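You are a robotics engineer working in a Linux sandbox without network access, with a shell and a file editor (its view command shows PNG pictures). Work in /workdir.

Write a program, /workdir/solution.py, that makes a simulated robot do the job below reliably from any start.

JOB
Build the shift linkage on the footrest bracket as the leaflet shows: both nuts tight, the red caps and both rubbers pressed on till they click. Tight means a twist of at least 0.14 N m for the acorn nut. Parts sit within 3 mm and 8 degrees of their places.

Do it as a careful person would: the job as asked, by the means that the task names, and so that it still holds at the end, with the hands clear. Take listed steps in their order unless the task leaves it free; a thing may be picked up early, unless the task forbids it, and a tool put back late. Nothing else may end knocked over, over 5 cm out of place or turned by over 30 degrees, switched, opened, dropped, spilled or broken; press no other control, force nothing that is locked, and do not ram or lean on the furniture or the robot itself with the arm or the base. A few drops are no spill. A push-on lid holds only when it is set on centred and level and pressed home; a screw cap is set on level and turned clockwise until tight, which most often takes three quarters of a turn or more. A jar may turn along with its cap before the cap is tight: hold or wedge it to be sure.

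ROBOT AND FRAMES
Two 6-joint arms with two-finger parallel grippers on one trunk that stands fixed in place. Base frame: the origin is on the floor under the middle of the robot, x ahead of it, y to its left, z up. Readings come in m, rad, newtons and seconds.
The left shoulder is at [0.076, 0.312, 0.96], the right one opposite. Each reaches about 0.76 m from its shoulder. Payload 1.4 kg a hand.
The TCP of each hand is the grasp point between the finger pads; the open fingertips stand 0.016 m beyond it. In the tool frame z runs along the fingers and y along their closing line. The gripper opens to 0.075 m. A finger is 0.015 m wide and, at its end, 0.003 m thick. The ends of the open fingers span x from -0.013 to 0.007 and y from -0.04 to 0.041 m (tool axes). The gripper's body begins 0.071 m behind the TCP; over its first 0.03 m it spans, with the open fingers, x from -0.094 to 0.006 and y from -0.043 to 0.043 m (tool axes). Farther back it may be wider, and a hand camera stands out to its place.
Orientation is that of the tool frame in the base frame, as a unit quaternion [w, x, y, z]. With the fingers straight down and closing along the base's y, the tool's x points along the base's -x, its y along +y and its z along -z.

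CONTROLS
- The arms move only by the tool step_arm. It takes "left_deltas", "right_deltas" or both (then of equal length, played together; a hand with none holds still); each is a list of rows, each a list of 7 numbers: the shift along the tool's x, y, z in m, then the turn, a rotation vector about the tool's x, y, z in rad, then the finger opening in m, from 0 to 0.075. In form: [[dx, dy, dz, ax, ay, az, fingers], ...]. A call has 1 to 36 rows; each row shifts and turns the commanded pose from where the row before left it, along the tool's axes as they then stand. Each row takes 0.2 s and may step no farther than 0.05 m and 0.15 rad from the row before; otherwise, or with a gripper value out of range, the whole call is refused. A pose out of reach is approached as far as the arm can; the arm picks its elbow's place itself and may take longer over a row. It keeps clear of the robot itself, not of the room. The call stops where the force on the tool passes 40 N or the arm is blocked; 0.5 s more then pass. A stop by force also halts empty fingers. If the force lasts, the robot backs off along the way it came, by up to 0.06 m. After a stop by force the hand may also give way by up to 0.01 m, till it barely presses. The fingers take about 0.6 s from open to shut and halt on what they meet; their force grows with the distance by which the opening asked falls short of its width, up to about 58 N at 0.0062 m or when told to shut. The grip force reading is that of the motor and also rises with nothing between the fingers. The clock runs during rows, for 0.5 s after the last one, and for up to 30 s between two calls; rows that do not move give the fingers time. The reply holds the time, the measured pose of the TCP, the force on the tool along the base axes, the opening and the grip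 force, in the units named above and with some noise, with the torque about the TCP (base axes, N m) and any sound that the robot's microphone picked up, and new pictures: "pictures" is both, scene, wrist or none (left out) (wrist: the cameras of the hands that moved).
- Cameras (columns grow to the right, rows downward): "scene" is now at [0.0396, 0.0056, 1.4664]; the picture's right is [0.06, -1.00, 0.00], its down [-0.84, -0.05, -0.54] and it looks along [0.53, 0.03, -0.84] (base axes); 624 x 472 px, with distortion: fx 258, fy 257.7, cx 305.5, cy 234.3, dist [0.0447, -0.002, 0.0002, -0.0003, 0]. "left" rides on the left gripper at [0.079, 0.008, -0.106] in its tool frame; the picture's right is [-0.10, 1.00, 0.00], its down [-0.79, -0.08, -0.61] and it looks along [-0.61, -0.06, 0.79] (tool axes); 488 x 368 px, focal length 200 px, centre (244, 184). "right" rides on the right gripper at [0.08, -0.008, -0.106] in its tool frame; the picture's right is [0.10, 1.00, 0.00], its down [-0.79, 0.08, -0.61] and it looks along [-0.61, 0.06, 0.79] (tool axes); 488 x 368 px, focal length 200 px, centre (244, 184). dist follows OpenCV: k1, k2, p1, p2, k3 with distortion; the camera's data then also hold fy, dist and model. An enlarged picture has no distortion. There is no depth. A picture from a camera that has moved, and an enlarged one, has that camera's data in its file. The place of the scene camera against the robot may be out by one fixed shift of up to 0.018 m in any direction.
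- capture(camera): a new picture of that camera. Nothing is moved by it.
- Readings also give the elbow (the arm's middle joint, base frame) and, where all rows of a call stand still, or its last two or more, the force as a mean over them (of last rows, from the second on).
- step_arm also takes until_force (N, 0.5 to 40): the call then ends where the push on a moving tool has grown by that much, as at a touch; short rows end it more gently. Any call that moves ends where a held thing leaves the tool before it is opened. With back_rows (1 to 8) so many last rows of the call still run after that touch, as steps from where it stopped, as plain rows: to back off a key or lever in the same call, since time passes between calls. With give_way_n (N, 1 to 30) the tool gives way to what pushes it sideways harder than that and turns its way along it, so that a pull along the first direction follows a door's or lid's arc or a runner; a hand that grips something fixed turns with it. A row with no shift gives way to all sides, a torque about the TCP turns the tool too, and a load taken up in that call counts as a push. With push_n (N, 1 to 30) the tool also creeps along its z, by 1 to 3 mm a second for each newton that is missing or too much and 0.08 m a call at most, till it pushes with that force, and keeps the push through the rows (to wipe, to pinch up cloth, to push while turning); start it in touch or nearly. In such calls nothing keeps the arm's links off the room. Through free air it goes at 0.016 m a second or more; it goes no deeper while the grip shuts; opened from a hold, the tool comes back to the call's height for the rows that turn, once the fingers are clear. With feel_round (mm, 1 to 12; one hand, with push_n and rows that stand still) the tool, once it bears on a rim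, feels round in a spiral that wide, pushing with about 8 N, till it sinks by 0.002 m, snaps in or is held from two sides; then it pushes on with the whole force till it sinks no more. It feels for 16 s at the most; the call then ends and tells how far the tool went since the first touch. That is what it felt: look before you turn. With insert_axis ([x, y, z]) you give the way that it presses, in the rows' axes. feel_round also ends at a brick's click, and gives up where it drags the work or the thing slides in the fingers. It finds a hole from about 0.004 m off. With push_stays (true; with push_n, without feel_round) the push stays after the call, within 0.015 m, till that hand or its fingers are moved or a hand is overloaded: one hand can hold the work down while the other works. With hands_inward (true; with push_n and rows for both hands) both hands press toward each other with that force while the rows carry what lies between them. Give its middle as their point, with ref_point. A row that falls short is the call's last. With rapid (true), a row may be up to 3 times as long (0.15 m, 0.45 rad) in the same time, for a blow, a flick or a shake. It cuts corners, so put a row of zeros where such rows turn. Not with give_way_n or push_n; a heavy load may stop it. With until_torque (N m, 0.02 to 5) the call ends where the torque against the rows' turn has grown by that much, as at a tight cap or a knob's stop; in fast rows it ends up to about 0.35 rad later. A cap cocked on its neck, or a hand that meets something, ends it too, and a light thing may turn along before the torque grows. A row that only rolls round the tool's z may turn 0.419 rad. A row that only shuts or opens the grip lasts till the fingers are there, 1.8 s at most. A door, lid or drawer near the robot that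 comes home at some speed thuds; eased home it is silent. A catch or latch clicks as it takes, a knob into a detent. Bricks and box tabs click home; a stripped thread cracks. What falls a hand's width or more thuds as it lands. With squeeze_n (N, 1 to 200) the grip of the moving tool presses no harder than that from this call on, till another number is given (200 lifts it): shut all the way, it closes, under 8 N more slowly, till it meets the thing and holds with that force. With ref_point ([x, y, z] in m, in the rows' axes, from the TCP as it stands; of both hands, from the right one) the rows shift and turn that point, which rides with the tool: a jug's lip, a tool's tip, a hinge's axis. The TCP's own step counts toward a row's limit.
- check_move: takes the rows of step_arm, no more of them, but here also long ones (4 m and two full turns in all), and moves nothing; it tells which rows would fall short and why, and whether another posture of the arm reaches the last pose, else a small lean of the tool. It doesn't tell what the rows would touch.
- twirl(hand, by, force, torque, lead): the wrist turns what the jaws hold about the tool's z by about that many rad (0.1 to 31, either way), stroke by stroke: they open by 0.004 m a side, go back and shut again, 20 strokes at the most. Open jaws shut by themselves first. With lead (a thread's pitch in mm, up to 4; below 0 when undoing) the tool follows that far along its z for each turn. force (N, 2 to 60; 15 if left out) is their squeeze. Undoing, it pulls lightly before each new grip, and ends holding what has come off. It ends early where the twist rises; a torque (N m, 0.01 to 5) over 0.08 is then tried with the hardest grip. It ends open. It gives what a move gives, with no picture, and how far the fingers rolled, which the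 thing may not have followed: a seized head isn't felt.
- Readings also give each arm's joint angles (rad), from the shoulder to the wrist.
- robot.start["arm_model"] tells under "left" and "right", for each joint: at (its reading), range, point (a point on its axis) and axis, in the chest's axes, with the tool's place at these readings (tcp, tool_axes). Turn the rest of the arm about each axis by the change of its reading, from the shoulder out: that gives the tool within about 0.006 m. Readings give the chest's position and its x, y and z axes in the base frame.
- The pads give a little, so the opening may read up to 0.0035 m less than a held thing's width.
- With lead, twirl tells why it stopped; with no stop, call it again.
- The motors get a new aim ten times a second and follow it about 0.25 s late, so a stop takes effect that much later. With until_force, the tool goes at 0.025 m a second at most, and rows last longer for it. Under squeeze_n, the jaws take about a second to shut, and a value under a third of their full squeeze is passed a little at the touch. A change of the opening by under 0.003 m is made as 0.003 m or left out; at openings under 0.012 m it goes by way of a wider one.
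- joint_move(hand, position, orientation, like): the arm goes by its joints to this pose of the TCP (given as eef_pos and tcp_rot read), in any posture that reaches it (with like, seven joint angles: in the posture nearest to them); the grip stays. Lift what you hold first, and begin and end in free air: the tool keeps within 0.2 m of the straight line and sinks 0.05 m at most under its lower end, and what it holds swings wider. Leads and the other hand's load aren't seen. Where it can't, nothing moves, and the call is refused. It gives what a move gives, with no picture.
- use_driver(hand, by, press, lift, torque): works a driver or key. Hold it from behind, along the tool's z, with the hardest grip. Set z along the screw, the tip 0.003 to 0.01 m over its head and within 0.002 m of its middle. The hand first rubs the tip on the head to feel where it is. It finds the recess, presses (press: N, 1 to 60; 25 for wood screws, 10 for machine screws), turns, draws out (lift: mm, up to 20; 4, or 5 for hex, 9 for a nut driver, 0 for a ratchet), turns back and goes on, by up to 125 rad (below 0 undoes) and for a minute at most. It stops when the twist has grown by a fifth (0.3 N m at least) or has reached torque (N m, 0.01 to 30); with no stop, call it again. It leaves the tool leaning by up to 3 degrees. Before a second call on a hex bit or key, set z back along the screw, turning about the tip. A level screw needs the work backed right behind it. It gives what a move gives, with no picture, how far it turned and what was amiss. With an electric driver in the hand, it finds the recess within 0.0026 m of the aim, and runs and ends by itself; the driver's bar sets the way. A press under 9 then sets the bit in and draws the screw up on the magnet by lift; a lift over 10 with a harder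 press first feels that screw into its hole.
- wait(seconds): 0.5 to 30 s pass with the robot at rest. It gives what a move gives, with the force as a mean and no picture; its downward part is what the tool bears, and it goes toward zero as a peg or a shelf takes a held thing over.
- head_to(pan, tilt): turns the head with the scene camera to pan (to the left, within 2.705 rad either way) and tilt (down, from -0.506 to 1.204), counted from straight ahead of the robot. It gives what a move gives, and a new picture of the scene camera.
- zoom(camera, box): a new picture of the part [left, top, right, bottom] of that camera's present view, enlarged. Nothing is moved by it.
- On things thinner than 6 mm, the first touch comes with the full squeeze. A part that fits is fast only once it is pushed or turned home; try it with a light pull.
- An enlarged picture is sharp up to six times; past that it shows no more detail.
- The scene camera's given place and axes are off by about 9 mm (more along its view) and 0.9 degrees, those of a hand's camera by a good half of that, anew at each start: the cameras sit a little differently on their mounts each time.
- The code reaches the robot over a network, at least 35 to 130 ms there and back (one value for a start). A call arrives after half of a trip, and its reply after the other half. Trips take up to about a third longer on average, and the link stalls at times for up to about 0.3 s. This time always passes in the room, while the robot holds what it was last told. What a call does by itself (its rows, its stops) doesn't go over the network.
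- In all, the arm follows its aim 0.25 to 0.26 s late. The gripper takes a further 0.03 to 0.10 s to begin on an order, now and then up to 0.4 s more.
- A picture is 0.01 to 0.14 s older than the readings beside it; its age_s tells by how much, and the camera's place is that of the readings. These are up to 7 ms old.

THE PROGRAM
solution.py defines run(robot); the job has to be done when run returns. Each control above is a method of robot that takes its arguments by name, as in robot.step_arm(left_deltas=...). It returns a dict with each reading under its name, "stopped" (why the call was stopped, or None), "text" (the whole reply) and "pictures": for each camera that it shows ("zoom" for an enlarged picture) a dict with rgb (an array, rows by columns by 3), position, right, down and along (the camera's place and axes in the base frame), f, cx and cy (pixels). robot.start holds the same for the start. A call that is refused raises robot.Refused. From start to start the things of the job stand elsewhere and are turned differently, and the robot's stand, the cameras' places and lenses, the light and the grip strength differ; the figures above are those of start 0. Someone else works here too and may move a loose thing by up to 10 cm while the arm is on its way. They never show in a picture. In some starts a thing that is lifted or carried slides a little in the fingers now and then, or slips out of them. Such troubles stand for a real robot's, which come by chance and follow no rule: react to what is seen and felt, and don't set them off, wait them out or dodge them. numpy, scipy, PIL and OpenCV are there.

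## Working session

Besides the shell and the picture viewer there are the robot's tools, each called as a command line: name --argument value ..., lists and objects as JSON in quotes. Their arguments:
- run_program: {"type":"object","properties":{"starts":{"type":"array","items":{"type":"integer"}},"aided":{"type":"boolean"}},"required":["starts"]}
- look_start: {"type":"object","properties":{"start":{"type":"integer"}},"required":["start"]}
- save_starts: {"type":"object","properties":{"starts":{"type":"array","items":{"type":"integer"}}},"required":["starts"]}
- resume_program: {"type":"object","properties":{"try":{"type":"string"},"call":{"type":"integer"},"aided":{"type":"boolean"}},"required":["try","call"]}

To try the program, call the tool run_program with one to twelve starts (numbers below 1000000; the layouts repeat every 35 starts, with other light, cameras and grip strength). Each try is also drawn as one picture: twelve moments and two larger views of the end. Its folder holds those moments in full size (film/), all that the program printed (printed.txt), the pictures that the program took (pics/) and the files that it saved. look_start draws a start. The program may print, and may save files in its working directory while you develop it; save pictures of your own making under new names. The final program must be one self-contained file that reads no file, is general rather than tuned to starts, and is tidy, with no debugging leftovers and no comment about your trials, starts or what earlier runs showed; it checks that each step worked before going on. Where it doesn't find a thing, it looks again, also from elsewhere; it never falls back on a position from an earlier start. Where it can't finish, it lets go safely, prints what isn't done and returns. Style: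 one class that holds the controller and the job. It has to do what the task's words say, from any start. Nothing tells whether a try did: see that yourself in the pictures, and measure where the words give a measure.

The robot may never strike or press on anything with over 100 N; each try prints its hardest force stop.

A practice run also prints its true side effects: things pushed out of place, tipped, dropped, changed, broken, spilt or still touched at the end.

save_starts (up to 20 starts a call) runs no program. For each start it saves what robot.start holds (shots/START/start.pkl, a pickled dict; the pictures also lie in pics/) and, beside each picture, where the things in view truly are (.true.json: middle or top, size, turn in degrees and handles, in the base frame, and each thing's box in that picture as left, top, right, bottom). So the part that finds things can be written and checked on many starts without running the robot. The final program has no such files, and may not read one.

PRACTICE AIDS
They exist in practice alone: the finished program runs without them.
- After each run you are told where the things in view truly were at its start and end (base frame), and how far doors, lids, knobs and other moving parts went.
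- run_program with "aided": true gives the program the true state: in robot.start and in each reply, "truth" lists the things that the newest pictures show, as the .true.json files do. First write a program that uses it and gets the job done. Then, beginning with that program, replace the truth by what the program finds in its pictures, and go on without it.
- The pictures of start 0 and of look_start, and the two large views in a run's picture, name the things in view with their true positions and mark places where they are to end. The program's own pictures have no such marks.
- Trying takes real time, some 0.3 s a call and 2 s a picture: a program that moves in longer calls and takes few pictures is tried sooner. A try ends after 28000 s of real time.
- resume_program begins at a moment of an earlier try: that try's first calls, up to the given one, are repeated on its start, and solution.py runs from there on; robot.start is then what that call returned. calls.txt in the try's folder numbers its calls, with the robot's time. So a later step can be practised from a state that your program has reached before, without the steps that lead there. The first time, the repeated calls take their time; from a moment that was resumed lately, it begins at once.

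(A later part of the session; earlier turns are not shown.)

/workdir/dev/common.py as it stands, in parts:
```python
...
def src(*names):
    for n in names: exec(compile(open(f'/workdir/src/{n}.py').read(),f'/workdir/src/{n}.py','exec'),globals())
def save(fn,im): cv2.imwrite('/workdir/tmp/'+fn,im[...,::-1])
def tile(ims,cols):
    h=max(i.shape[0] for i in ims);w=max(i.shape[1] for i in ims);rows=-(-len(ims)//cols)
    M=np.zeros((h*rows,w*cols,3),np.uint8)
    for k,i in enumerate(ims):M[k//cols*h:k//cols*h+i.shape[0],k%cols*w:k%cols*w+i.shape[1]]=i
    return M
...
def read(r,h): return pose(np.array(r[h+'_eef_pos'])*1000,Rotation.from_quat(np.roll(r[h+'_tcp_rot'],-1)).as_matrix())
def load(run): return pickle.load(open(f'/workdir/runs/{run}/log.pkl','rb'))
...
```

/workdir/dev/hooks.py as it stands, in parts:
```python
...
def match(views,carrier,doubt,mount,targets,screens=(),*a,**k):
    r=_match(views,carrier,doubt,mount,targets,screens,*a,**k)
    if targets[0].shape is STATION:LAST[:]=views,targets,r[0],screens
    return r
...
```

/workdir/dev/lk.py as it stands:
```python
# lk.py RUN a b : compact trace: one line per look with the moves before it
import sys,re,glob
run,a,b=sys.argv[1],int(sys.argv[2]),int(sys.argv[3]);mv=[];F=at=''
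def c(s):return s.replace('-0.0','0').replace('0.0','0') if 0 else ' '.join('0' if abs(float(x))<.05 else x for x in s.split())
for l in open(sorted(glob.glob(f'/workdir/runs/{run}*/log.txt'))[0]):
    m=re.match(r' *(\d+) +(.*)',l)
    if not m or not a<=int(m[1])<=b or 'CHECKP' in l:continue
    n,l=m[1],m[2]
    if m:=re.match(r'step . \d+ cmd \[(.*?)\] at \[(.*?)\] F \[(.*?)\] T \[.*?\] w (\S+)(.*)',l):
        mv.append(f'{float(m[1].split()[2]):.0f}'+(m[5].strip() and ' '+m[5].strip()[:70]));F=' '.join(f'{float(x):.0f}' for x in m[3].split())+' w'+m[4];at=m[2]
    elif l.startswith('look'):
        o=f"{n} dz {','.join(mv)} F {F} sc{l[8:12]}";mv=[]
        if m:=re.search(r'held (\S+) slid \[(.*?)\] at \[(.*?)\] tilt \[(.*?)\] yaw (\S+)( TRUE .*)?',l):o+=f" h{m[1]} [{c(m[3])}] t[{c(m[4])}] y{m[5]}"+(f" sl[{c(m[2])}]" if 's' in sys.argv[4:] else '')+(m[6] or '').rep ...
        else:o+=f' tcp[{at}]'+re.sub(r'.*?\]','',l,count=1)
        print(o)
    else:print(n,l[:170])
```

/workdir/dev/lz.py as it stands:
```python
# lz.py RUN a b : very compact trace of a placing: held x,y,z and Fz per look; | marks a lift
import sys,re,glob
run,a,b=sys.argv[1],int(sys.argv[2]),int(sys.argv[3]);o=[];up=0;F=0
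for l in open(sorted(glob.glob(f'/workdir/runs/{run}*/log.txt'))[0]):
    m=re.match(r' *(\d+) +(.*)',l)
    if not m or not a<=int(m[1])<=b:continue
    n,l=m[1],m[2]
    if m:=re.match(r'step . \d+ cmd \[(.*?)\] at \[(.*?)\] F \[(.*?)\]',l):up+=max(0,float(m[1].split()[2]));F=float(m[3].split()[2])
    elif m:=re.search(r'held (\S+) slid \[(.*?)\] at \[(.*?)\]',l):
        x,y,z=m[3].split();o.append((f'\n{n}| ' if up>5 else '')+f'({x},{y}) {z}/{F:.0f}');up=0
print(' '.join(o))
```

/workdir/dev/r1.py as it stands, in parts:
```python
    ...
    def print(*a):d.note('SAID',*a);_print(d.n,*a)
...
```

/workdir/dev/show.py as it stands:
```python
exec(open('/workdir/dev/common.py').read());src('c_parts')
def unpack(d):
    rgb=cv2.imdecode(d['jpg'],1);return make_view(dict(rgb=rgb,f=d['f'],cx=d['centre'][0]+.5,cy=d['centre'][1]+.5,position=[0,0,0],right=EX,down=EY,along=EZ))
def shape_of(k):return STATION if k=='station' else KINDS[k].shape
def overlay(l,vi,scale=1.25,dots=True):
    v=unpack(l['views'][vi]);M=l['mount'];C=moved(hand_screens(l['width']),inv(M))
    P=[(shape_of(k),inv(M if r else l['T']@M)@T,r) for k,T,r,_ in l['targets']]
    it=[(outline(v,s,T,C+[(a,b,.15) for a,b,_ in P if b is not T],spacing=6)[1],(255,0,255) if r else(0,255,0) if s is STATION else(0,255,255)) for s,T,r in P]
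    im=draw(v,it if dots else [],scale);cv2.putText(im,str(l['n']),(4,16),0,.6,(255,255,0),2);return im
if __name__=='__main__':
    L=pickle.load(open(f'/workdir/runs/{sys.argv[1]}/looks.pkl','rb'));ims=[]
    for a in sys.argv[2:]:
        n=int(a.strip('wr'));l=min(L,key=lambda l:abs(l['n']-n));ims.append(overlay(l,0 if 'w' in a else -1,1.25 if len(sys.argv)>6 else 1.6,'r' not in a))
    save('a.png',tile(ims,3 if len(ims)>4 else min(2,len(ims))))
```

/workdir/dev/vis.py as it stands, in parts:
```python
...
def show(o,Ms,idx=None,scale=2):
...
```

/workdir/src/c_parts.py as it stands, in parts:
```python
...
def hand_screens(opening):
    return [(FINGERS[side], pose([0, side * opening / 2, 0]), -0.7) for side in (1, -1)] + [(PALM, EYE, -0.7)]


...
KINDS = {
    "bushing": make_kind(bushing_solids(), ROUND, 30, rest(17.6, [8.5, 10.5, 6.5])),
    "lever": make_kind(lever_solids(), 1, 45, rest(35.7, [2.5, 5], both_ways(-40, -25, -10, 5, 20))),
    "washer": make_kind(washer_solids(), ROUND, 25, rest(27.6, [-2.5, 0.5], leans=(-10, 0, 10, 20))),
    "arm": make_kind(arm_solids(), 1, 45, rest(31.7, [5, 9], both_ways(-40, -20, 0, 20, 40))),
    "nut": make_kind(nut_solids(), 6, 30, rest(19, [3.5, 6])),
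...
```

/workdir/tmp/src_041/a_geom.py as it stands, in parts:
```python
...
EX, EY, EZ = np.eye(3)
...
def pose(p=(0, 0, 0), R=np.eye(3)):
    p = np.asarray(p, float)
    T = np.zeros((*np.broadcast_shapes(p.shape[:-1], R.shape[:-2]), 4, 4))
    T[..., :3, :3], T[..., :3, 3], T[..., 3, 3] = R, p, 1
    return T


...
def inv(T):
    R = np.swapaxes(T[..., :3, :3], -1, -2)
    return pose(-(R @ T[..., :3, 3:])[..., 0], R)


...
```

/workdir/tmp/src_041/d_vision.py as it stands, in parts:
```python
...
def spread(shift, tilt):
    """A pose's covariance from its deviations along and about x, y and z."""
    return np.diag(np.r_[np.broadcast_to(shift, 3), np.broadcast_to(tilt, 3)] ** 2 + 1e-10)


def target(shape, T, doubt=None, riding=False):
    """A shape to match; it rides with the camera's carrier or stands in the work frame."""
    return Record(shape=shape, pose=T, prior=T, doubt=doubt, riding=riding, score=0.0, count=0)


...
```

```bash
cd /workdir; python3 dev/st.py 04 2>&1 | grep "^04[12]\| rod \| peg " | cut -c1-100 | paste -sd' ' | sed 's/ 04/\n04/g' | sed 's/ from[^p]*pick//g; s/  */ /g' | cut -c1-260;  python3 dev/lk.py 042_start8 1273 1350 s| cut -c1-200
```

```text
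 1213 peg ru r d 0 place 0 taps 0 
041_start0 1015 rod l d 27 place 49 taps 0 far -1.0 side -0.1 z 1.1 1306 peg ru r d 47 place 90 taps 0 far -3.5 side 0.7 z 0.7 
041_start2
041_start3 849 rod l d 50 place 98 taps 0 far 0.3 side 0.3 z 1.7 1250 peg ru r r 0 place 0 taps 0 1317 peg ru r d 27 place 61 taps 0 far 0.7 side 1.3 z 0.1 
041_start5
042_start10 810 rod l d 31 place 65 taps 2 far -0.3 side -0.3 z 1.7 1155 peg ru r d 0 place 0 taps 0 peg rubber: the peg rubber is not where i 1171 peg ru r d 24 place 60 taps 1 far 0.8 side -1.0 z -0.0 
042_start11 939 rod l d 24 place 67 taps 2 far 1.4 side 0.3 z 0.6 1365 peg ru r d 24 place 65 taps 1 far -1.5 side -2.4 z 0.9 
042_start2 1055 rod l d 27 place 78 taps 2 far 0.0 side 0.0 z 0.5 1455 peg ru r d 27 place 68 taps 1 far -0.1 side 2.0 z -0.7 
042_start4 1075 rod l d 40 place 155 taps 3 far -0.2 side 0.2 z 1.7 
042_start5 812 rod l d 21 place 52 taps 2 far 0.1 side -0.3 z 1.1 1147 peg ru r r 0 place 0 taps 0 1194 peg ru r d 24 place 94 taps 2 far 0.3 side -2.3 z -0.4 
042_start6
042_start8 929 rod l d 46 place 64 taps 2 far -1.9 side 1.2 z -1.9 1247 peg ru r d 26 place 69 taps 1 far 0.6 side -5.1 z -0.1 peg rubber: the 1475 peg ru l r 0 place 0 taps 0 peg rubber: the peg rubber lies the other 1489 peg ru l r 0 place 0 taps 0 1540 peg 
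042_start9
1273 dz  F  sc0.62 h0.47 [-22.4 -398.8 35.5] t[54.9 16.4] y11.5 sl[0 -0.4 0.6 0 -0.4 0.7] T [18 -384 34] t90 y197
1273 PLACE peg rubber
1276 dz 303 F 1 3 -0 w30.0/16 sc0.48 h0.43 [19.6 98.2 128.2] t[0.3 1.1] y14.8 sl[-0.1 -0.8 0.8 0 -0.2 0.3] T [20 100 167] t2 y196
1284 dz -18,1,2,1,1,2 F 1 2 -1 w30.0/16 sc0.67 h0.40 [18.3 95.6 106.6] t[0.3 0.8] y14.7 sl[-0.1 -0.8 0.8 0 -0.2 0.3] T [19 101 150] t0 y196
1289 dz 3,-5,-1 F -2 -4 1 w30.0/16 sc0.73 h0.44 [20.3 104.7 111.4] t[-0.1 -0.5] y14.7 sl[-0.1 -0.8 0.8 0 -0.2 0.3] T [21 105 153] t1 y196
1297 dz -0,2,1,2,1,1 F 1 1 -1 w30.0/16 sc0.46 h0.42 [18.9 96.0 108.3] t[0.2 0.5] y14.6 sl[-0.1 -0.8 0.8 0 -0.2 0.3] T [19 102 153] t0 y196
1305 dz 1,-4,-1,-0,-0,2 F 1 1 0 w30.0/16 sc0.78 h0.41 [21.6 96.9 108.2] t[0.1 0.4] y14.6 sl[-0.1 -0.8 0.8 0 -0.2 0.3] T [20 104 152] t0 y196
1308 dz -3 F -2 -3 -0 w30.0/16 sc0.54 h0.42 [23.2 96.8 108.7] t[0.1 0.4] y14.3 sl[-0.1 -0.8 0.8 0 -0.2 0.3] T [21 104 153] t0 y196
1311 dz -3 F -1 -1 0 w30.0/16 sc0.76 h0.41 [20.9 99.8 106.2] t[-0.1 0.2] y14.4 sl[-0.1 -0.8 0.8 0 -0.2 0.3] T [20 106 151] t0 y196
1314 dz -2 F 2 1 -1 w30.0/16 sc0.72 h0.41 [21.1 100.1 106.3] t[-0.1 -0.1] y14.4 sl[-0.1 -0.8 0.8 0 -0.2 0.3] T [20 106 150] t1 y196
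1317 dz -9 F 1 0 3 w30.0/16 sc0.74 h0.42 [19.6 100.1 104.3] t[-0.1 0.1] y14.4 sl[-0.1 -0.8 0.8 0 -0.2 0.3] T [19 106 150] t1 y196
1320 dz -9 F -1 -0 2 w30.0/16 sc0.80 h0.41 [20.3 99.9 104.1] t[0 0.1] y14.3 sl[-0.1 -0.8 0.8 0 -0.2 0.3] T [19 106 150] t1 y196
1323 dz -9 F -0 -2 3 w30.0/16 sc0.54 h0.41 [19.6 101.3 103.2] t[0 0] y14.5 sl[-0.1 -0.8 0.8 0 -0.2 0.3] T [19 106 150] t1 y196
1323 TAP 4 True
1326 dz -7 F -0 -0 4 w30.0/16 sc0.58 h0.39 [20.4 101.4 103.5] t[-0.2 -0.4] y14.2 sl[-0.1 -0.8 0.8 0 -0.2 0.3] T [19 106 150] t1 y196
1329 dz -28 F 2 2 5 w30.0/16 sc0.53 h0.39 [19.3 101.5 102.4] t[-0.2 -0.2] y14.3 sl[-0.1 -0.8 0.8 0 -0.2 0.3] T [19 106 150] t1 y196
1332 dz -28 F -0 -2 9 w30.0/16 sc0.57 h0.39 [19.6 101.6 100.2] t[0 -0.1] y14.4 sl[-0.1 -0.8 0.8 0 -0.2 0.3] T [19 106 150] t1 y196
1335 dz -28 F 2 2 11 w30.0/16 sc0.83 h0.42 [20.8 100.6 98.3] t[0.2 0.5] y15.0 sl[-0.5 -1.1 1.1 0.1 -0.1 0.2] T [19 106 150] t0 y197
1338 dz -28 F -0 0 15 w30.0/16 sc0.74 h0.36 [18.0 105.8 96.0] t[0.1 0.1] y15.4 sl[-0.5 -1.1 1.1 0.1 -0.1 0.2] T [19 106 150] t0 y197
1341 dz -28 F 2 2 17 w29.7/16 sc0.58 h0.40 [18.6 99.8 92.2] t[1.7 1.1] y16.0 sl[-1.7 -1.1 0.4 0.4 1.1 0] T [18 106 150] t0 y199
1342 SAID peg rubber: the robot refused: row 1 steps farther than a row can; nothing moved
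1345 dz -202 right hand out of reach, approached as far as the arm can: row 9 (row  F 0 1 3 w29.7/16 sc0.00 h0.31 [24.5 107.4 128.1] t[4.9 16.1] y15.8 sl[-10.2 -1.4 6.5 0.6 -5.5 -0.5] T [21 114 145] t
1347 SAID peg rubber: the peg rubber has slipped out of the fingers
1348 PRESS peg rubber
```

```bash
cd /workdir; grep "PICK peg" runs/042*/log.txt | cut -c6-200; OMP_NUM_THREADS=1 python3 dev/show.py 042_start8 1311w 1311 1323w 1323
```

```text
042_start10/log.txt:1155 PICK peg rubber right cost 1.55 direct from [105.2 -312.4 17.6] z [2.6 -1.6 -9.5] x [0.1 -9.9 1.7] place z [9.8 0.0 -1.7] x [-1.7 0.0 -9.8] open 48
042_start10/log.txt:1171 PICK peg rubber right cost 1.12 direct from [125.2 -253.3 16.4] z [2.7 -1.5 -9.5] x [0.3 -9.9 1.7] place z [9.8 0.0 -1.7] x [-1.7 0.0 -9.8] open 48
042_start11/log.txt:1365 PICK peg rubber right cost 0.81 direct from [-96.6 -404.8 13.3] z [-1.1 -2.9 -9.5] x [-9.7 -1.7 1.6] place z [8.5 4.9 -1.7] x [-1.5 -0.9 -9.8] open 48
042_start2/log.txt:1455 PICK peg rubber right cost 0.68 direct from [149.9 -214.8 16.3] z [2.6 3.3 -9.1] x [-0.5 9.4 3.3] place z [8.1 4.7 -3.4] x [-3.0 -1.7 -9.4] open 48
042_start5/log.txt:1147 PICK peg rubber right cost 0.3 relay from [98.8 -371.2 11.8] z [1.8 -0.0 -9.8] x [-9.8 0.1 -1.8] place z [0.3 1.7 -9.8] x [-1.7 -9.7 -1.7] open 48
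042_start5/log.txt:1194 PICK peg rubber right cost 0.12 direct from [-91.8 -313.7 16.3] z [-0.6 -3.4 -9.4] x [-1.7 -9.2 3.4] place z [9.1 2.4 -3.4] x [-3.3 -0.9 -9.4] open 48
042_start8/log.txt:1247 PICK peg rubber right cost 1.23 direct from [-24.7 -397.4 13.0] z [0.8 -2.5 -9.7] x [-9.5 -3.0 -0.0] place z [10.0 0.0 -0.0] x [-0.0 0.0 -10.0] open 48
042_start8/log.txt:1475 PICK peg rubber left cost 3.16 relay from [90.3 23.4 16.2] z [2.8 -1.2 -9.5] x [-1.5 9.7 -1.7] place z [-0.3 1.7 -9.8] x [1.7 -9.7 -1.7] open 41
042_start8/log.txt:1489 PICK peg rubber left cost 2.51 relay from [74.3 102.8 16.6] z [3.0 -2.9 -9.1] x [-0.8 9.4 -3.3] place z [1.7 3.0 -9.4] x [-4.7 -8.1 -3.4] open 41
042_start8/log.txt:1540 PICK peg rubber left cost 0.03 direct from [-41.5 154.0 16.3] z [-0.9 -1.5 -9.8] x [-5.4 -8.3 1.7] place z [4.9 -8.5 -1.7] x [-0.9 1.5 -9.8] open 48
```

View /workdir/tmp/a.png

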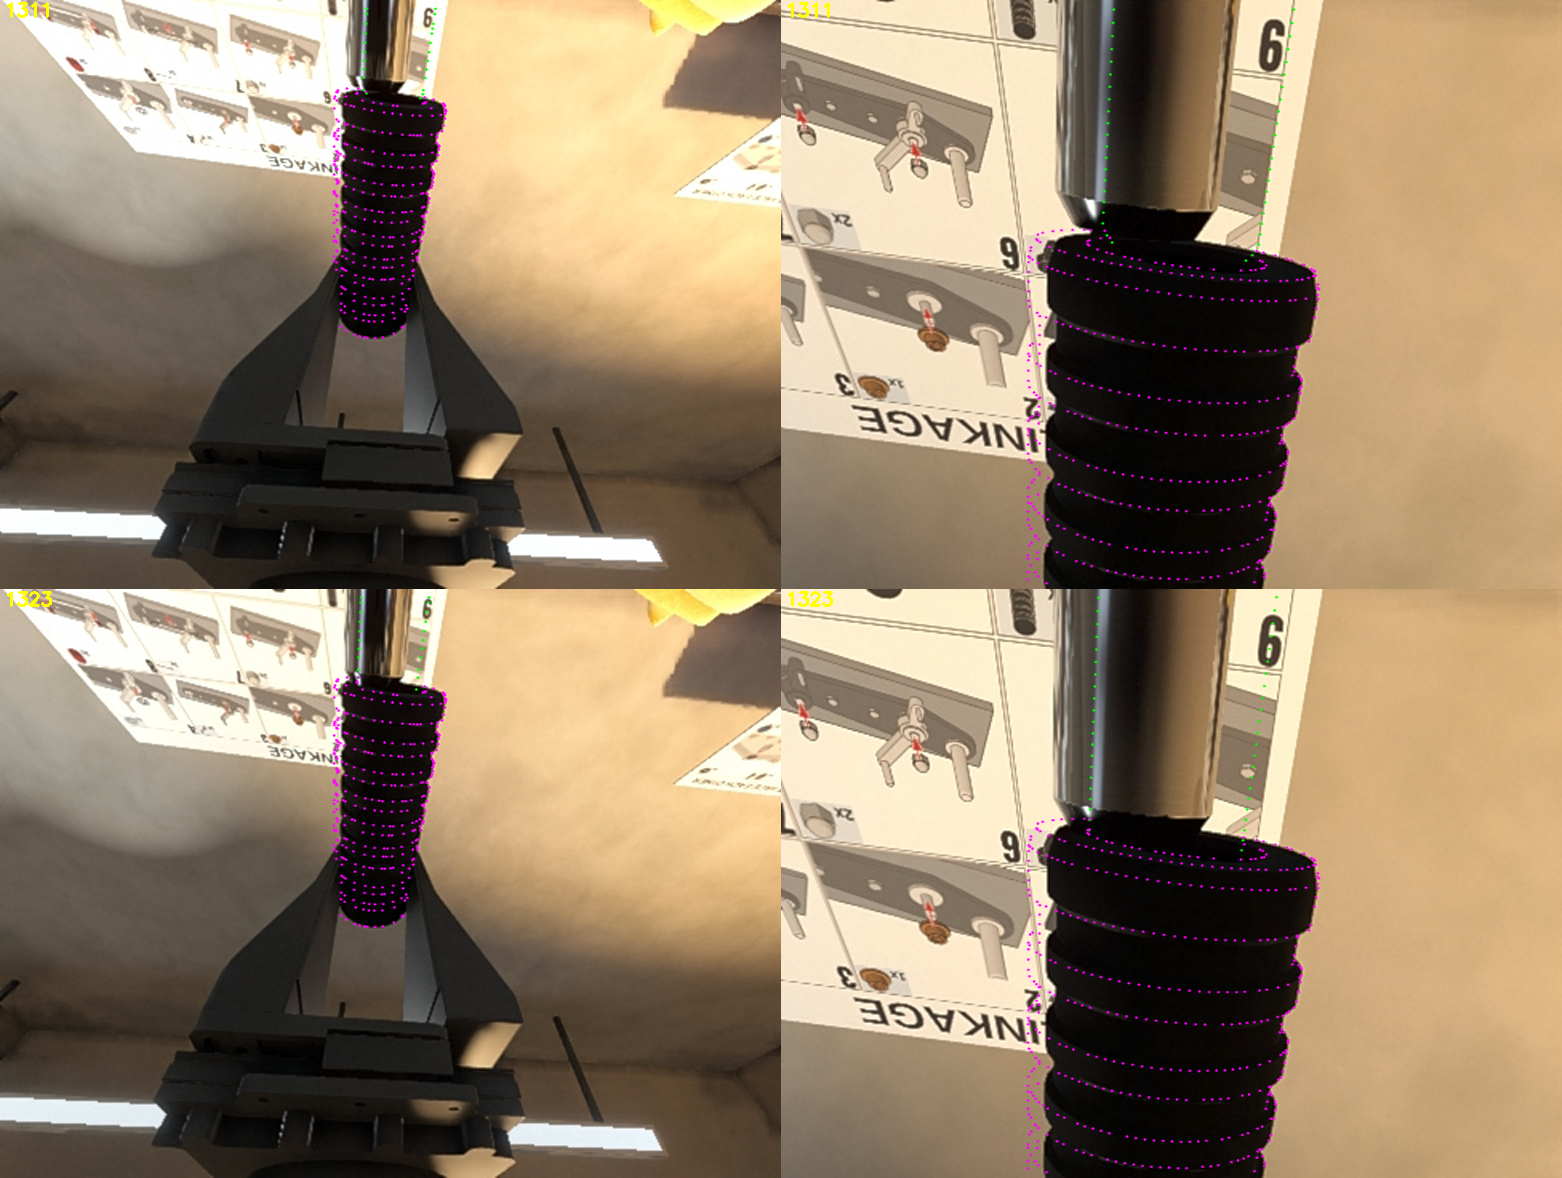

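```bash
cd /workdir; cat > dev/q3.py <<'E'
exec(open('/workdir/dev/show.py').read().split("if __name__")[0]);src('e_find','f_arm','g_plan','h_steps','i_ctrl')
def squashed(shape, M):
    N = np.linalg.inv(M)
    solids = [Record(**{**vars(s), "faces": s.faces @ N}) for s in shape.solids]
    return Record(**{**vars(shape), "solids": solids, "points": shape.points @ M.T,'normals':tuple(n@N for n in shape.normals)})
for d in sorted(glob.glob('/workdir/runs/042*/looks.pkl'))[int(sys.argv[1])::2]:
    L=pickle.load(open(d,'rb'));seen={}
    for i,l in enumerate(L):
        H=[t for t in l['targets'] if t[2]]
        if not H or H[0][0] not in('peg rubber','toe rubber','cap'):continue
        k,P,_,sc=H[0];seen[k]=seen.get(k,0)+1
        if seen[k]!=3:continue
        V=[unpack(v) for v in l['views']];scr=hand_screens(l['width']);y=P[1,:3];x=np.cross(y,EZ);o=[]
        for s,b in ((1,1),(.96,1),(.93,1),(.9,1),(.87,1),(.93,1.04),(.9,1.05),(.9,1.1)):
            M=np.eye(3)+(s-1)*np.outer(y,y)+(b-1)*np.outer(x,x);best=0
            for dy in(-1,0,1):
                t=target(squashed(KINDS[k].shape,M),pose([0,dy,0])@P,spread((.5,1,.5),(.01,.03,.02)),True);match(V,l['T'],spread(0,0),l['mount'],[t],scr,(6,4,2,2))
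                if t.score>best:best,Y=t.score,t.pose[1,3]
            o.append(f'{best:.2f}({Y:4.1f})')
        print(d.split('/')[-2][4:],l['n'],k[:3],f"w{l['width']:.1f} {sc:.2f}({P[1,3]:.1f})",*o,flush=True)
E
export OMP_NUM_THREADS=1; python3 dev/q3.py 0 > tmp/o0.txt 2>&1 & python3 dev/q3.py 1 > tmp/o1.txt 2>&1; wait; sort -k3,3 tmp/o0.txt tmp/o1.txt; for s in 2 10; do a=$(grep "PLACE peg" runs/042_start$s/log.txt | tail -1| awk '{print $1}'); python3 dev/lz.py 042_start$s $a $((a+70));  a=$(grep "PLACE toe" runs/042_start$s/log.txt | tail -1| awk '{print $1}'); python3 dev/lz.py 042_start$s $a $((a+70)); done
```

```text
start10 953 cap w14.6 0.90(0.0) 0.87(-0.0) 0.88(-0.0) 0.86( 0.0) 0.78( 0.1) 0.68( 0.3) 0.83(-0.0) 0.70( 0.1) 0.71(-0.1)
start11 1097 cap w14.4 0.66(-0.3) 0.71(-0.2) 0.71(-0.2) 0.68( 0.0) 0.62(-0.0) 0.61(-0.3) 0.70(-0.2) 0.64(-0.1) 0.72(-0.1)
start2 1225 cap w14.3 0.85(-0.1) 0.88(-0.2) 0.76(-0.3) 0.79( 0.2) 0.72( 0.0) 0.63(-0.1) 0.81(-0.4) 0.72( 0.0) 0.77(-0.2)
start5 927 cap w14.0 0.74(-0.1) 0.80( 0.0) 0.76(-0.1) 0.66(-0.1) 0.61(-0.4) 0.52(-0.2) 0.73(-0.1) 0.66(-0.3) 0.60( 0.1)
start8 1089 cap w14.4 0.80(-0.1) 0.82(-0.1) 0.76(-0.1) 0.58(-0.6) 0.52( 0.6) 0.50( 0.9) 0.68(-0.4) 0.60( 0.5) 0.60( 0.4)
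start10 1205 peg w29.1 0.42(-1.1) 0.45(-1.1) 0.48(-0.5) 0.47(-0.0) 0.57( 0.2) 0.45(-0.1) 0.48( 0.0) 0.57( 0.2) 0.56( 0.2)
start11 1398 peg w28.8 0.44(-1.3) 0.46(-1.3) 0.49(-0.6) 0.56( 0.2) 0.67( 0.1) 0.53(-0.2) 0.59( 0.2) 0.67( 0.1) 0.66( 0.1)
start2 1493 peg w29.9 0.31(1.4) 0.32( 1.4) 0.34( 0.8) 0.42( 0.3) 0.43( 0.3) 0.36( 0.7) 0.41( 0.2) 0.41( 0.3) 0.41( 0.2)
start5 1174 peg w30.4 0.30(-0.3) 0.34(-1.0) 0.38(-0.3) 0.51( 0.2) 0.54( 0.1) 0.41( 0.5) 0.54( 0.2) 0.50( 0.2) 0.42( 0.1)
start8 1284 peg w30.0 0.40(-0.8) 0.40(-1.0) 0.44(-0.1) 0.57( 0.2) 0.42( 0.2) 0.37(-0.6) 0.54( 0.2) 0.42( 0.2) 0.40(-0.1)
start10 1327 toe w20.1 0.40(0.0) 0.44( 0.6) 0.56( 0.1) 0.54( 0.1) 0.46( 0.1) 0.38( 0.7) 0.54( 0.1) 0.43(-0.2) 0.38( 0.3)
start11 1534 toe w20.1 0.41(0.3) 0.43( 0.4) 0.50( 0.1) 0.49( 0.1) 0.42( 0.2) 0.35( 0.5) 0.47( 0.1) 0.39( 0.2) 0.31( 0.5)
start2 1636 toe w20.7 0.39(-0.5) 0.53( 0.2) 0.52( 0.3) 0.44(-0.1) 0.41(-0.4) 0.39(-0.7) 0.44(-0.1) 0.40(-0.4) 0.38(-0.4)
start5 1389 toe w20.3 0.48(0.0) 0.49(-0.7) 0.56( 0.2) 0.54(-0.0) 0.48(-0.1) 0.43(-0.3) 0.54( 0.0) 0.46(-0.2) 0.38( 0.3)
start8 1699 toe w20.7 0.47(0.4) 0.48( 0.4) 0.52( 0.1) 0.49(-0.0) 0.40(-0.3) 0.35( 0.7) 0.46( 0.2) 0.37(-0.2) 0.32(-0.3)
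(145.2,-215.5) 32.3/0 (21.0,101.4) 135.4/-0 
1493| (18.6,99.3) 106.9/-1 (20.1,99.6) 110.0/-2 (21.6,101.5) 112.6/-1 (18.3,97.1) 105.4/0 (18.7,97.4) 105.1/-0 (20.0,99.4) 107.4/-0 (19.7,99.4) 104.1/-0 (19.1,99.7) 103.6/-0 (18.6,100.5) 102.4/2 (20.2,100.2) 89.3/-0 (19.9,99.9) 82.4/1 (20.1,100.0) 73.8/1 (20.5,100.3) 66.9/1 (19.9,99.8) 61.0/-0 (19.8,99.7) 53.8/1 (20.5,100.1) 46.5/0 (19.4,99.9) 42.2/2 (20.6,99.8) 39.8/0
(50.1,-200.2) 15.7/0 (72.9,7.8) 111.1/1 
1636| (68.7,8.0) 83.2/-1 (68.4,7.9) 82.9/-0 (68.4,7.9) 82.9/-1 (68.8,8.0) 83.1/0 (67.9,7.4) 78.7/-0 (68.2,7.6) 78.1/1 (68.6,8.0) 76.0/0 (68.6,7.4) 74.9/1 (68.9,6.8) 64.3/0 (68.8,6.9) 57.4/1 (68.9,7.2) 51.8/2 (69.0,7.0) 50.3/0
(121.3,-256.2) 32.3/0 
1198| (21.7,99.7) 140.9/2 
1205| (17.7,103.6) 106.3/-1 (20.7,98.6) 114.1/-1 (20.8,99.9) 110.1/0 (21.0,100.4) 110.1/-1 (20.7,99.0) 105.1/0 (19.7,99.9) 103.2/-0 (21.2,100.3) 102.3/1 (17.9,99.6) 84.6/1 (18.5,99.5) 76.1/2 (17.4,99.1) 70.7/0 (18.9,99.4) 62.2/-0 (20.1,99.7) 54.0/2 (20.3,100.1) 49.9/0 (21.3,100.1) 45.9/0 (20.5,99.6) 31.8/2
(-99.2,-291.5) 30.2/0 
1365| (70.2,13.8) 105.2/0 
1372| (68.8,7.0) 79.8/-1 (70.6,7.9) 84.1/0 (70.0,9.8) 82.0/-0 (69.6,9.5) 81.6/1 (69.3,9.5) 80.1/0 (69.3,9.4) 78.0/-0 (69.0,9.4) 75.9/-1 (69.2,9.8) 74.8/1 (68.4,9.6) 67.9/-1 (68.5,9.9) 60.3/0 (69.1,10.0) 54.6/0 (68.6,9.6) 48.5/1
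```

```bash
cd /workdir; cat > tmp/t2.py <<'E'
exec(open('/workdir/dev/show.py').read().split("if __name__")[0])
ims=[]
for r,n,n0 in(('10',1208,1201),('11',1404,1392),('2',1497,1485),('5',1228,1221),('8',1284,1276)):
    L=pickle.load(open(f'/workdir/runs/042_start{r}/looks.pkl','rb'))
    ims.append(np.vstack([overlay(min(L,key=lambda l:abs(l['n']-m)),v,.8) for m,v in((n0,0),(n,0),(n,-1))]))
save('a.png',tile(ims,5))
E
OMP_NUM_THREADS=1 python3 tmp/t2.py; for s in 10 11 2 5 8; do a=$(grep "PLACE peg" runs/042_start$s/log.txt | head -1| awk '{print $1}'); awk -v a=$a '$1>a && $1<a+30 && /look/ {print $1,$4,$6,$7,$8,$9,$10,$11}' runs/042_start$s/log.txt | head -5 | paste -sd'|'; done
```

```text
1198 0.94/22 [-0.3 0.7 0.6 0.1 0.0 0.0]|1205 0.57/127 [-1.5 3.6 -3.8 0.4 0.6 0.2]|1210 0.67/127 [0.9 -1.1 3.0 -0.0 0.0 -0.0]|1214 0.83/125 [0.4 -0.5 0.1 0.0 -0.1 -0.0]|1217 0.69/126 [-0.2 -0.2 -0.2 0.0 -0.0 0.0]
1392 0.73/83 [-1.1 -0.3 0.9 0.1 -0.1 0.0]|1398 0.78/155 [-0.3 -1.2 -0.8 0.0 0.1 0.3]|1403 0.76/128 [-0.6 0.7 0.8 0.0 0.0 0.1]|1407 0.77/141 [0.1 -0.5 -0.6 -0.1 0.0 0.1]|1410 0.53/143 [-0.4 0.4 -0.0 0.1 0.0 0.1]
1485 0.71/158 [0.5 1.8 0.8 0.1 -0.1 0.2]|1493 0.88/358 [-1.0 0.8 -0.7 -0.2 -0.2 0.3]|1497 0.78/387 [-0.3 0.4 0.0 0.0 0.1 0.1]|1500 0.77/360 [0.1 0.1 0.0 0.1 -0.0 0.0]|1503 0.90/363 [-0.0 -0.1 -0.4 -0.1 -0.1 -0.0]
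1221 0.69/148 [0.4 2.2 -0.2 0.3 -0.4 0.1]|1224 0.76/327 [-0.3 -0.3 0.5 -0.1 -0.0 0.2]|1229 0.88/333 [-1.3 0.8 -0.5 0.1 0.0 0.1]|1232 0.79/312 [-0.1 0.1 -0.4 0.1 -0.1 0.1]|1235 0.91/321 [0.4 -0.4 -0.1 0.0 -0.2 0.0]
1276 0.48/24 [0.1 -0.4 0.4 -0.0 -0.0 -0.0]|1284 0.67/103 [-0.6 -3.4 -1.0 -0.2 0.0 -0.0]|1289 0.73/81 [-0.0 3.6 0.8 0.3 -0.0 0.0]|1297 0.46/98 [-1.4 -2.6 -3.3 -0.2 0.1 -0.0]
```

View /workdir/tmp/a.png

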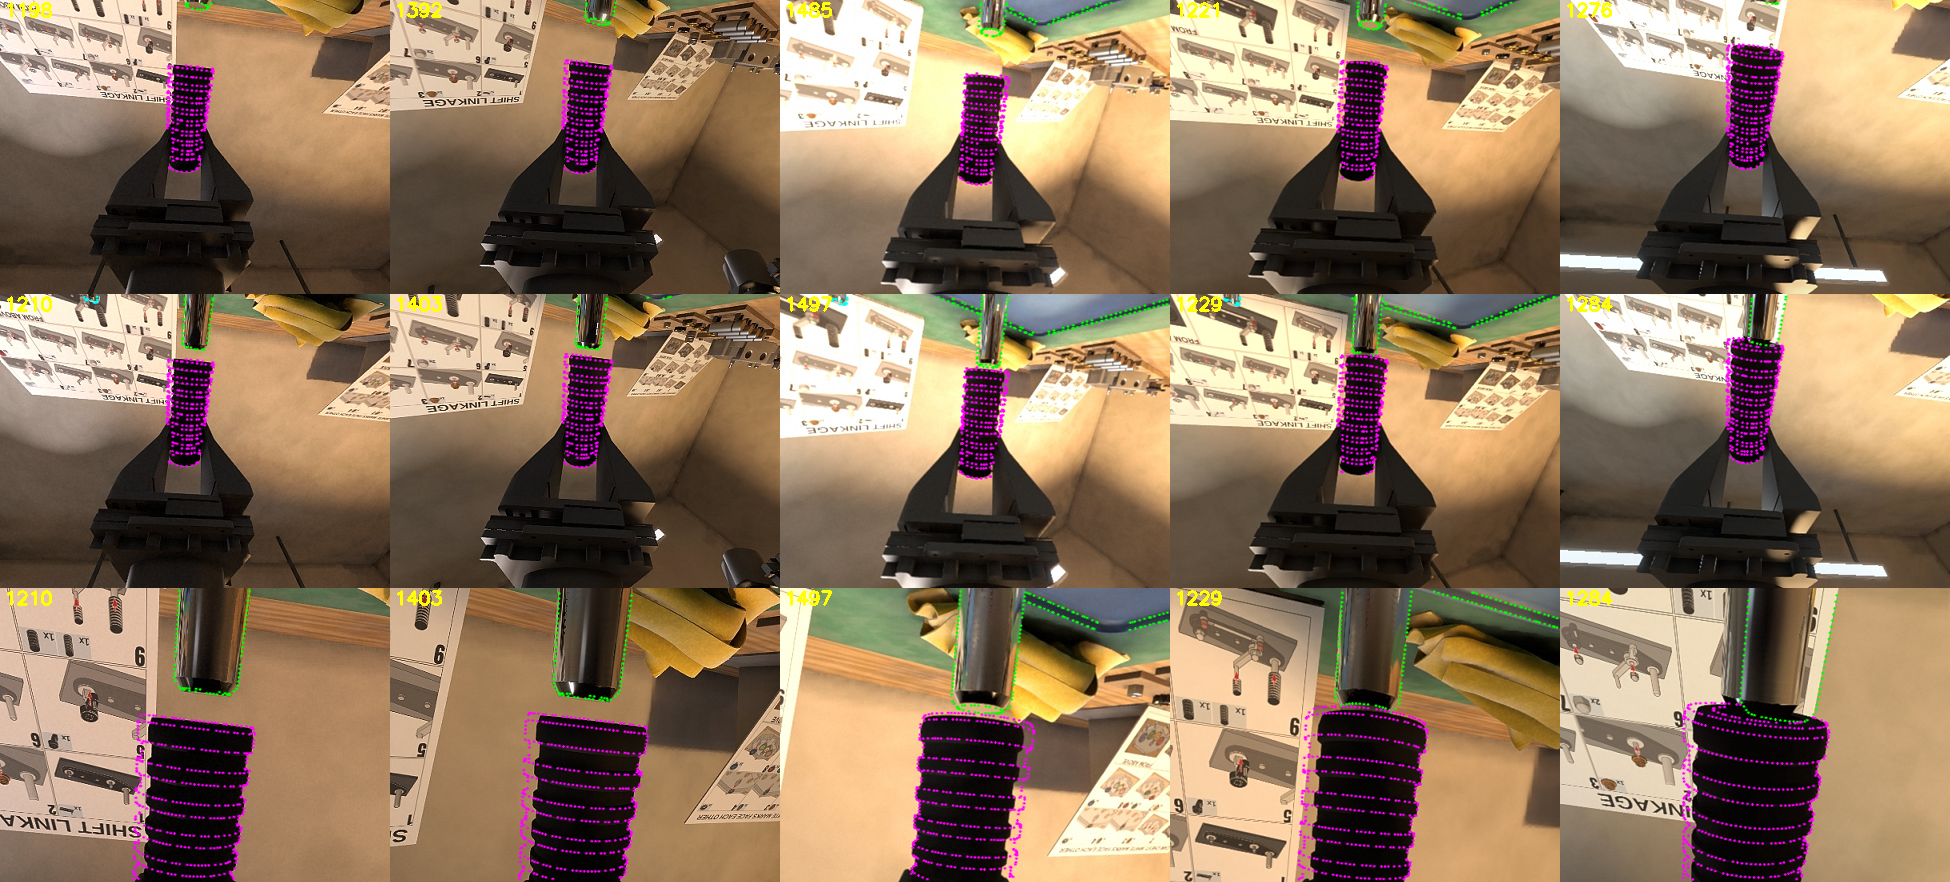

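```bash
cd /workdir; awk '$1>=300 && $1<=330' runs/042_start9/log.txt | grep -v CHECKP | cut -c1-260 | sed 's/T \[[^]]*\] w/w/' | head -22; echo; awk '$1>=187 && $1<=203' runs/042_start11/log.txt | grep -v CHECKP | cut -c1-260 | sed 's/T \[[^]]*\] w/w/'; grep -n -i "slip\|slid\|left the\|thud" runs/042_start9/calls.txt runs/042_start11/calls.txt | head
```

```text
 300 step r 1 cmd [1.3 -0.1 -7.7] at [1.2 -201.4 21.2] F [-1.3 -0.9 0.3] w 47.0/0   
 301 step r 1 cmd [1.3 0.3 -0.1] at [4.4 -200.2 21.3] F [2.0 1.6 0.1] w 47.0/0   
 303     look sc 0.67/687 d [-0.0 0.2 -0.6 0.1 0.0 -0.0] aim -0.7 built 0.00 0.53 0.00 lv -0.5 arm 0.54 at [6.2 -201.2 -1.0] -8.1
 304 step r 3 cmd [0.0 0.0 0.0] at [3.7 -200.8 20.1] F [-0.6 0.5 0.3] w 31.1/41 {'squeeze_n': 45}  
 306     look sc 0.67/688 d [-0.1 0.2 -0.0 -0.0 -0.1 -0.0] aim -1.5 built 0.00 0.67 0.00 lv -1.5 arm 0.52 at [6.5 -200.8 -1.1] -7.2
 307 step r 5 cmd [-0.8 0.3 25.0] at [-0.3 -201.3 36.1] F [0.8 0.1 -0.5] w 31.1/40   
 309     look sc 0.68/784 d [-0.1 -0.4 -0.3 -0.0 0.1 0.0] aim -10.5 built 0.00 0.62 0.00 lv -0.7 held 0.56 slid [0.2 0.3 -0.1 0.0 0.4 -0.9] at [2.1 -202.0 14.6] tilt [1.4 0.8] yaw -7.2 TRUE [-18.0 -199.0 32.0] t1 y-7.0
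 309 PLACE shift arm
 310 step r 9 cmd [-14.9 99.5 62.7] at [1.1 -123.7 107.1] F [-0.1 -0.3 0.2] w 0.0/13  stopped in row 6 (right hand): the held thing left the tool; the commanded pose is now the measured one stopped in row 6 (right hand): the held thing le
 310 SAID shift arm: the arm has slipped out of the fingers
 311 step r 30 cmd [-378.9 -350.7 155.3] at [-288.2 -534.9 262.4] F [0.7 -0.1 0.0] w 0.0/13   
 319 SURVEY rod 1.04 cap 1.87 cap 1.49 peg 1.64 t0.32 toe 1.63 t0.29 nut 1.44 nut 1.36 arm 1.00(9mm)
 319 TRUTH lev[10.0 29.0 54.0]t1 was[-5.0 40.0 44.0]t1 arm[4.0 -182.0 13.0]t90
 319 PICK arm right cost 0.12 direct from [24.7 -179.7 0.0] z [3.3 -0.9 -9.4] x [-9.0 2.6 -3.4] place z [3.4 0.0 -9.4] x [-9.4 0.0 -3.4] open 46.7
 320 step r 28 cmd [298.1 395.3 -116.3] at [20.7 -177.6 71.1] F [1.5 0.6 0.0] w 46.6/0   
 322     look sc 0.74/1012 d [0.1 0.0 0.1 0.1 -0.3 0.1] aim 0.0 built 0.00 0.51 0.00 lv -0.2 arm 0.30 at [27.1 -179.8 -0.0] -17.1
 323 step r 2 cmd [4.1 -1.2 -19.2] at [22.6 -178.7 51.2] F [-2.2 -1.4 0.0] w 46.6/0   
 325     look sc 0.78/943 d [-0.3 1.3 0.3 0.1 -0.0 0.1] aim -0.6 built 0.00 0.60 0.00 lv -0.4 arm 0.22 at [27.1 -179.8 -0.0] -17.1
 326 step r 3 cmd [-0.3 0.1 15.0] at [22.4 -177.5 59.3] F [-1.4 0.0 -0.6] w 46.6/0   
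 326 SAID shift arm: the arm is not where it was seen
 327 step r 28 cmd [-338.3 -337.6 183.0] at [-291.5 -532.7 262.4] F [1.3 -0.6 0.7] w 46.6/0   

 188     look sc 0.81/460 d [0.6 0.1 0.4 0.2 -0.1 0.2] aim 2.9 built 0.00 lever 0.67 at [51.5 188.8 -0.2] 119.9
 189 step l 6 cmd [2.5 0.9 24.8] at [48.3 188.9 33.3] F [1.0 0.5 -2.1] w 35.4/0   
 191     look sc 0.70/558 d [0.6 0.0 -1.1 -0.1 0.2 -0.2] aim -7.8 built 0.00 held 0.34 slid [1.0 0.5 2.4 0.3 -0.1 -2.2] at [47.7 187.2 10.8] tilt [1.2 0.3] yaw 121.8 TRUE [47.0 204.0 24.0] t0 y122.0
 191 PLACE lever
 192 step l 30 cmd [79.3 -120.6 71.0] at [50.9 188.5 39.4] F [-3.3 -1.6 -0.4] w 7.5/0  stopped in row 1 (left hand): the held thing left the tool; the commanded pose is now the measured one stopped in row 1 (left hand): the held thing lef
 192 SAID lever: the lever has slipped out of the fingers
 193 step l 19 cmd [-167.7 219.9 230.0] at [-230.4 306.7 256.2] F [0.0 0.4 -0.1] w 0.0/0   
 201 SURVEY rod 0.99 was 1.17 cap 1.79 cap 1.79 peg 1.58 t0.44 arm 1.46 toe 1.48 t0.26 nut 1.47 nut 1.38 lev 1.49
 201 TRUTH bus[-5.0 40.0 34.0]t0
 201 PICK lever left cost 0.13 direct from [46.0 186.5 0.3] z [-0.2 -1.7 -9.8] x [-1.3 -9.8 1.7] place z [-1.3 1.1 -9.8] x [-7.5 6.3 1.7] open 50.7
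 202 step l 18 cmd [259.7 -4.4 -219.9] at [44.3 192.3 68.9] F [-1.3 -0.4 -0.1] w 50.4/0   
```

```bash
cd /workdir; awk '$1>=1279 && $1<=1380' runs/042_start4/log.txt | grep "look\|PICK\|SAID" | sed 's/built[ 0-9.]*lv [-0-9.]*//' | cut -c1-150 | head -32;  OMP_NUM_THREADS=1 python3 dev/show.py 042_start4 1283w 1283 1369w 1369
```

```text
1279 PICK cap left cost 0.76 direct from [184.8 249.3 -4.0] z [6.2 0.0 -7.9] x [-7.9 0.0 -6.2] place z [6.2 0.0 -7.9] x [-7.9 -0.0 -6.2] open 29.9
1282     look sc 0.77/447 d [-0.8 1.0 0.0 0.0 0.2 0.1] aim 0.0  cap 0.75 at [184.8 248.4 -3.9] -0.0
1285     look sc 0.58/472 d [0.3 1.5 -0.2 -0.1 -0.1 0.1] aim 3.6  cap 0.60 at [185.0 249.2 -3.9] -0.0
1288     look sc 0.64/492 d [-0.5 -0.4 0.1 0.2 0.0 0.0] aim 4.2  cap 0.40 at [184.8 249.4 -3.9] -0.0
1296     look sc 0.50/478 d [0.5 -1.2 -1.8 -0.4 0.1 0.2] aim -2.3  cap 0.25 at [184.8 249.4 -3.9] -0.0
1301     look sc 0.49/482 d [0.5 -0.4 -0.1 -0.1 -0.0 0.1] aim -5.2  cap 0.24 at [184.8 249.4 -3.9] -0.0
1304     look sc 0.52/481 d [0.3 -0.1 0.1 0.1 0.0 0.0] aim -4.2  cap 0.35 at [200.0 238.8 -3.9] -0.0
1311     look sc 0.64/445 d [-2.9 0.8 -0.0 0.1 -0.1 0.1] aim 0.6  cap 0.32 at [214.4 229.7 -4.0] -0.0
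1312 SAID lever's cap: the cap is not where it was seen
1321 PICK cap left cost 0.79 direct from [184.5 249.1 -4.0] z [7.1 0.0 -7.1] x [-7.1 0.0 -7.1] place z [7.1 0.0 -7.1] x [-7.1 -0.0 -7.1] open 29.9
1324     look sc 0.74/459 d [-0.2 1.0 0.8 -0.1 -0.0 0.1] aim 0.0  cap 0.52 at [184.4 247.7 -4.0] -0.0
1327     look sc 0.68/494 d [-0.4 -0.5 -0.1 0.0 -0.0 0.1] aim 3.3  cap 0.41 at [184.4 247.1 -4.0] 0.0
1331     look sc 0.58/474 d [0.6 -1.6 -0.8 -0.1 -0.1 0.1] aim -0.2  cap 0.30 at [190.9 247.2 -3.9] -0.0
1334     look sc 0.60/462 d [0.3 -0.9 0.3 0.1 0.0 0.0] aim 1.1  cap 0.30 at [190.9 247.2 -3.9] -0.0
1337     look sc 0.62/470 d [-0.3 -0.8 -0.0 0.0 0.0 0.1] aim 2.0  cap 0.26 at [190.9 247.2 -3.9] -0.0
1338 SAID lever's cap: the cap is not where it was seen
1347 PICK cap left cost 0.79 direct from [184.5 249.1 -4.0] z [7.1 0.0 -7.1] x [-7.1 0.0 -7.1] place z [7.1 0.0 -7.1] x [-7.1 -0.0 -7.1] open 29.9
1350     look sc 0.74/459 d [-0.5 0.5 0.6 0.0 0.0 0.1] aim 0.0  cap 0.51 at [184.4 247.4 -4.0] -0.0
1353     look sc 0.68/485 d [0.2 -0.8 0.9 0.1 -0.1 0.1] aim 0.1  cap 0.38 at [184.3 246.9 -3.9] -0.0
1356     look sc 0.60/480 d [-2.2 2.3 -0.7 -0.0 0.2 -0.0] aim 0.7  cap 0.25 at [184.3 246.9 -3.9] -0.0
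1357 SAID lever's cap: the cap is not where it was seen
1366 PICK cap left cost 0.79 direct from [184.5 249.1 -4.0] z [7.1 0.0 -7.1] x [-7.1 0.0 -7.1] place z [7.1 0.0 -7.1] x [-7.1 -0.0 -7.1] open 29.9
1369     look sc 0.75/458 d [-0.4 0.8 0.6 0.0 -0.0 0.1] aim 0.0  cap 0.52 at [184.4 247.6 -4.0] -0.0
1372     look sc 0.68/481 d [-0.7 -0.7 0.1 -0.0 -0.0 0.1] aim 0.3  cap 0.27 at [184.4 247.6 -4.0] -0.0
1373 SAID lever's cap: the cap is not where it was seen
```

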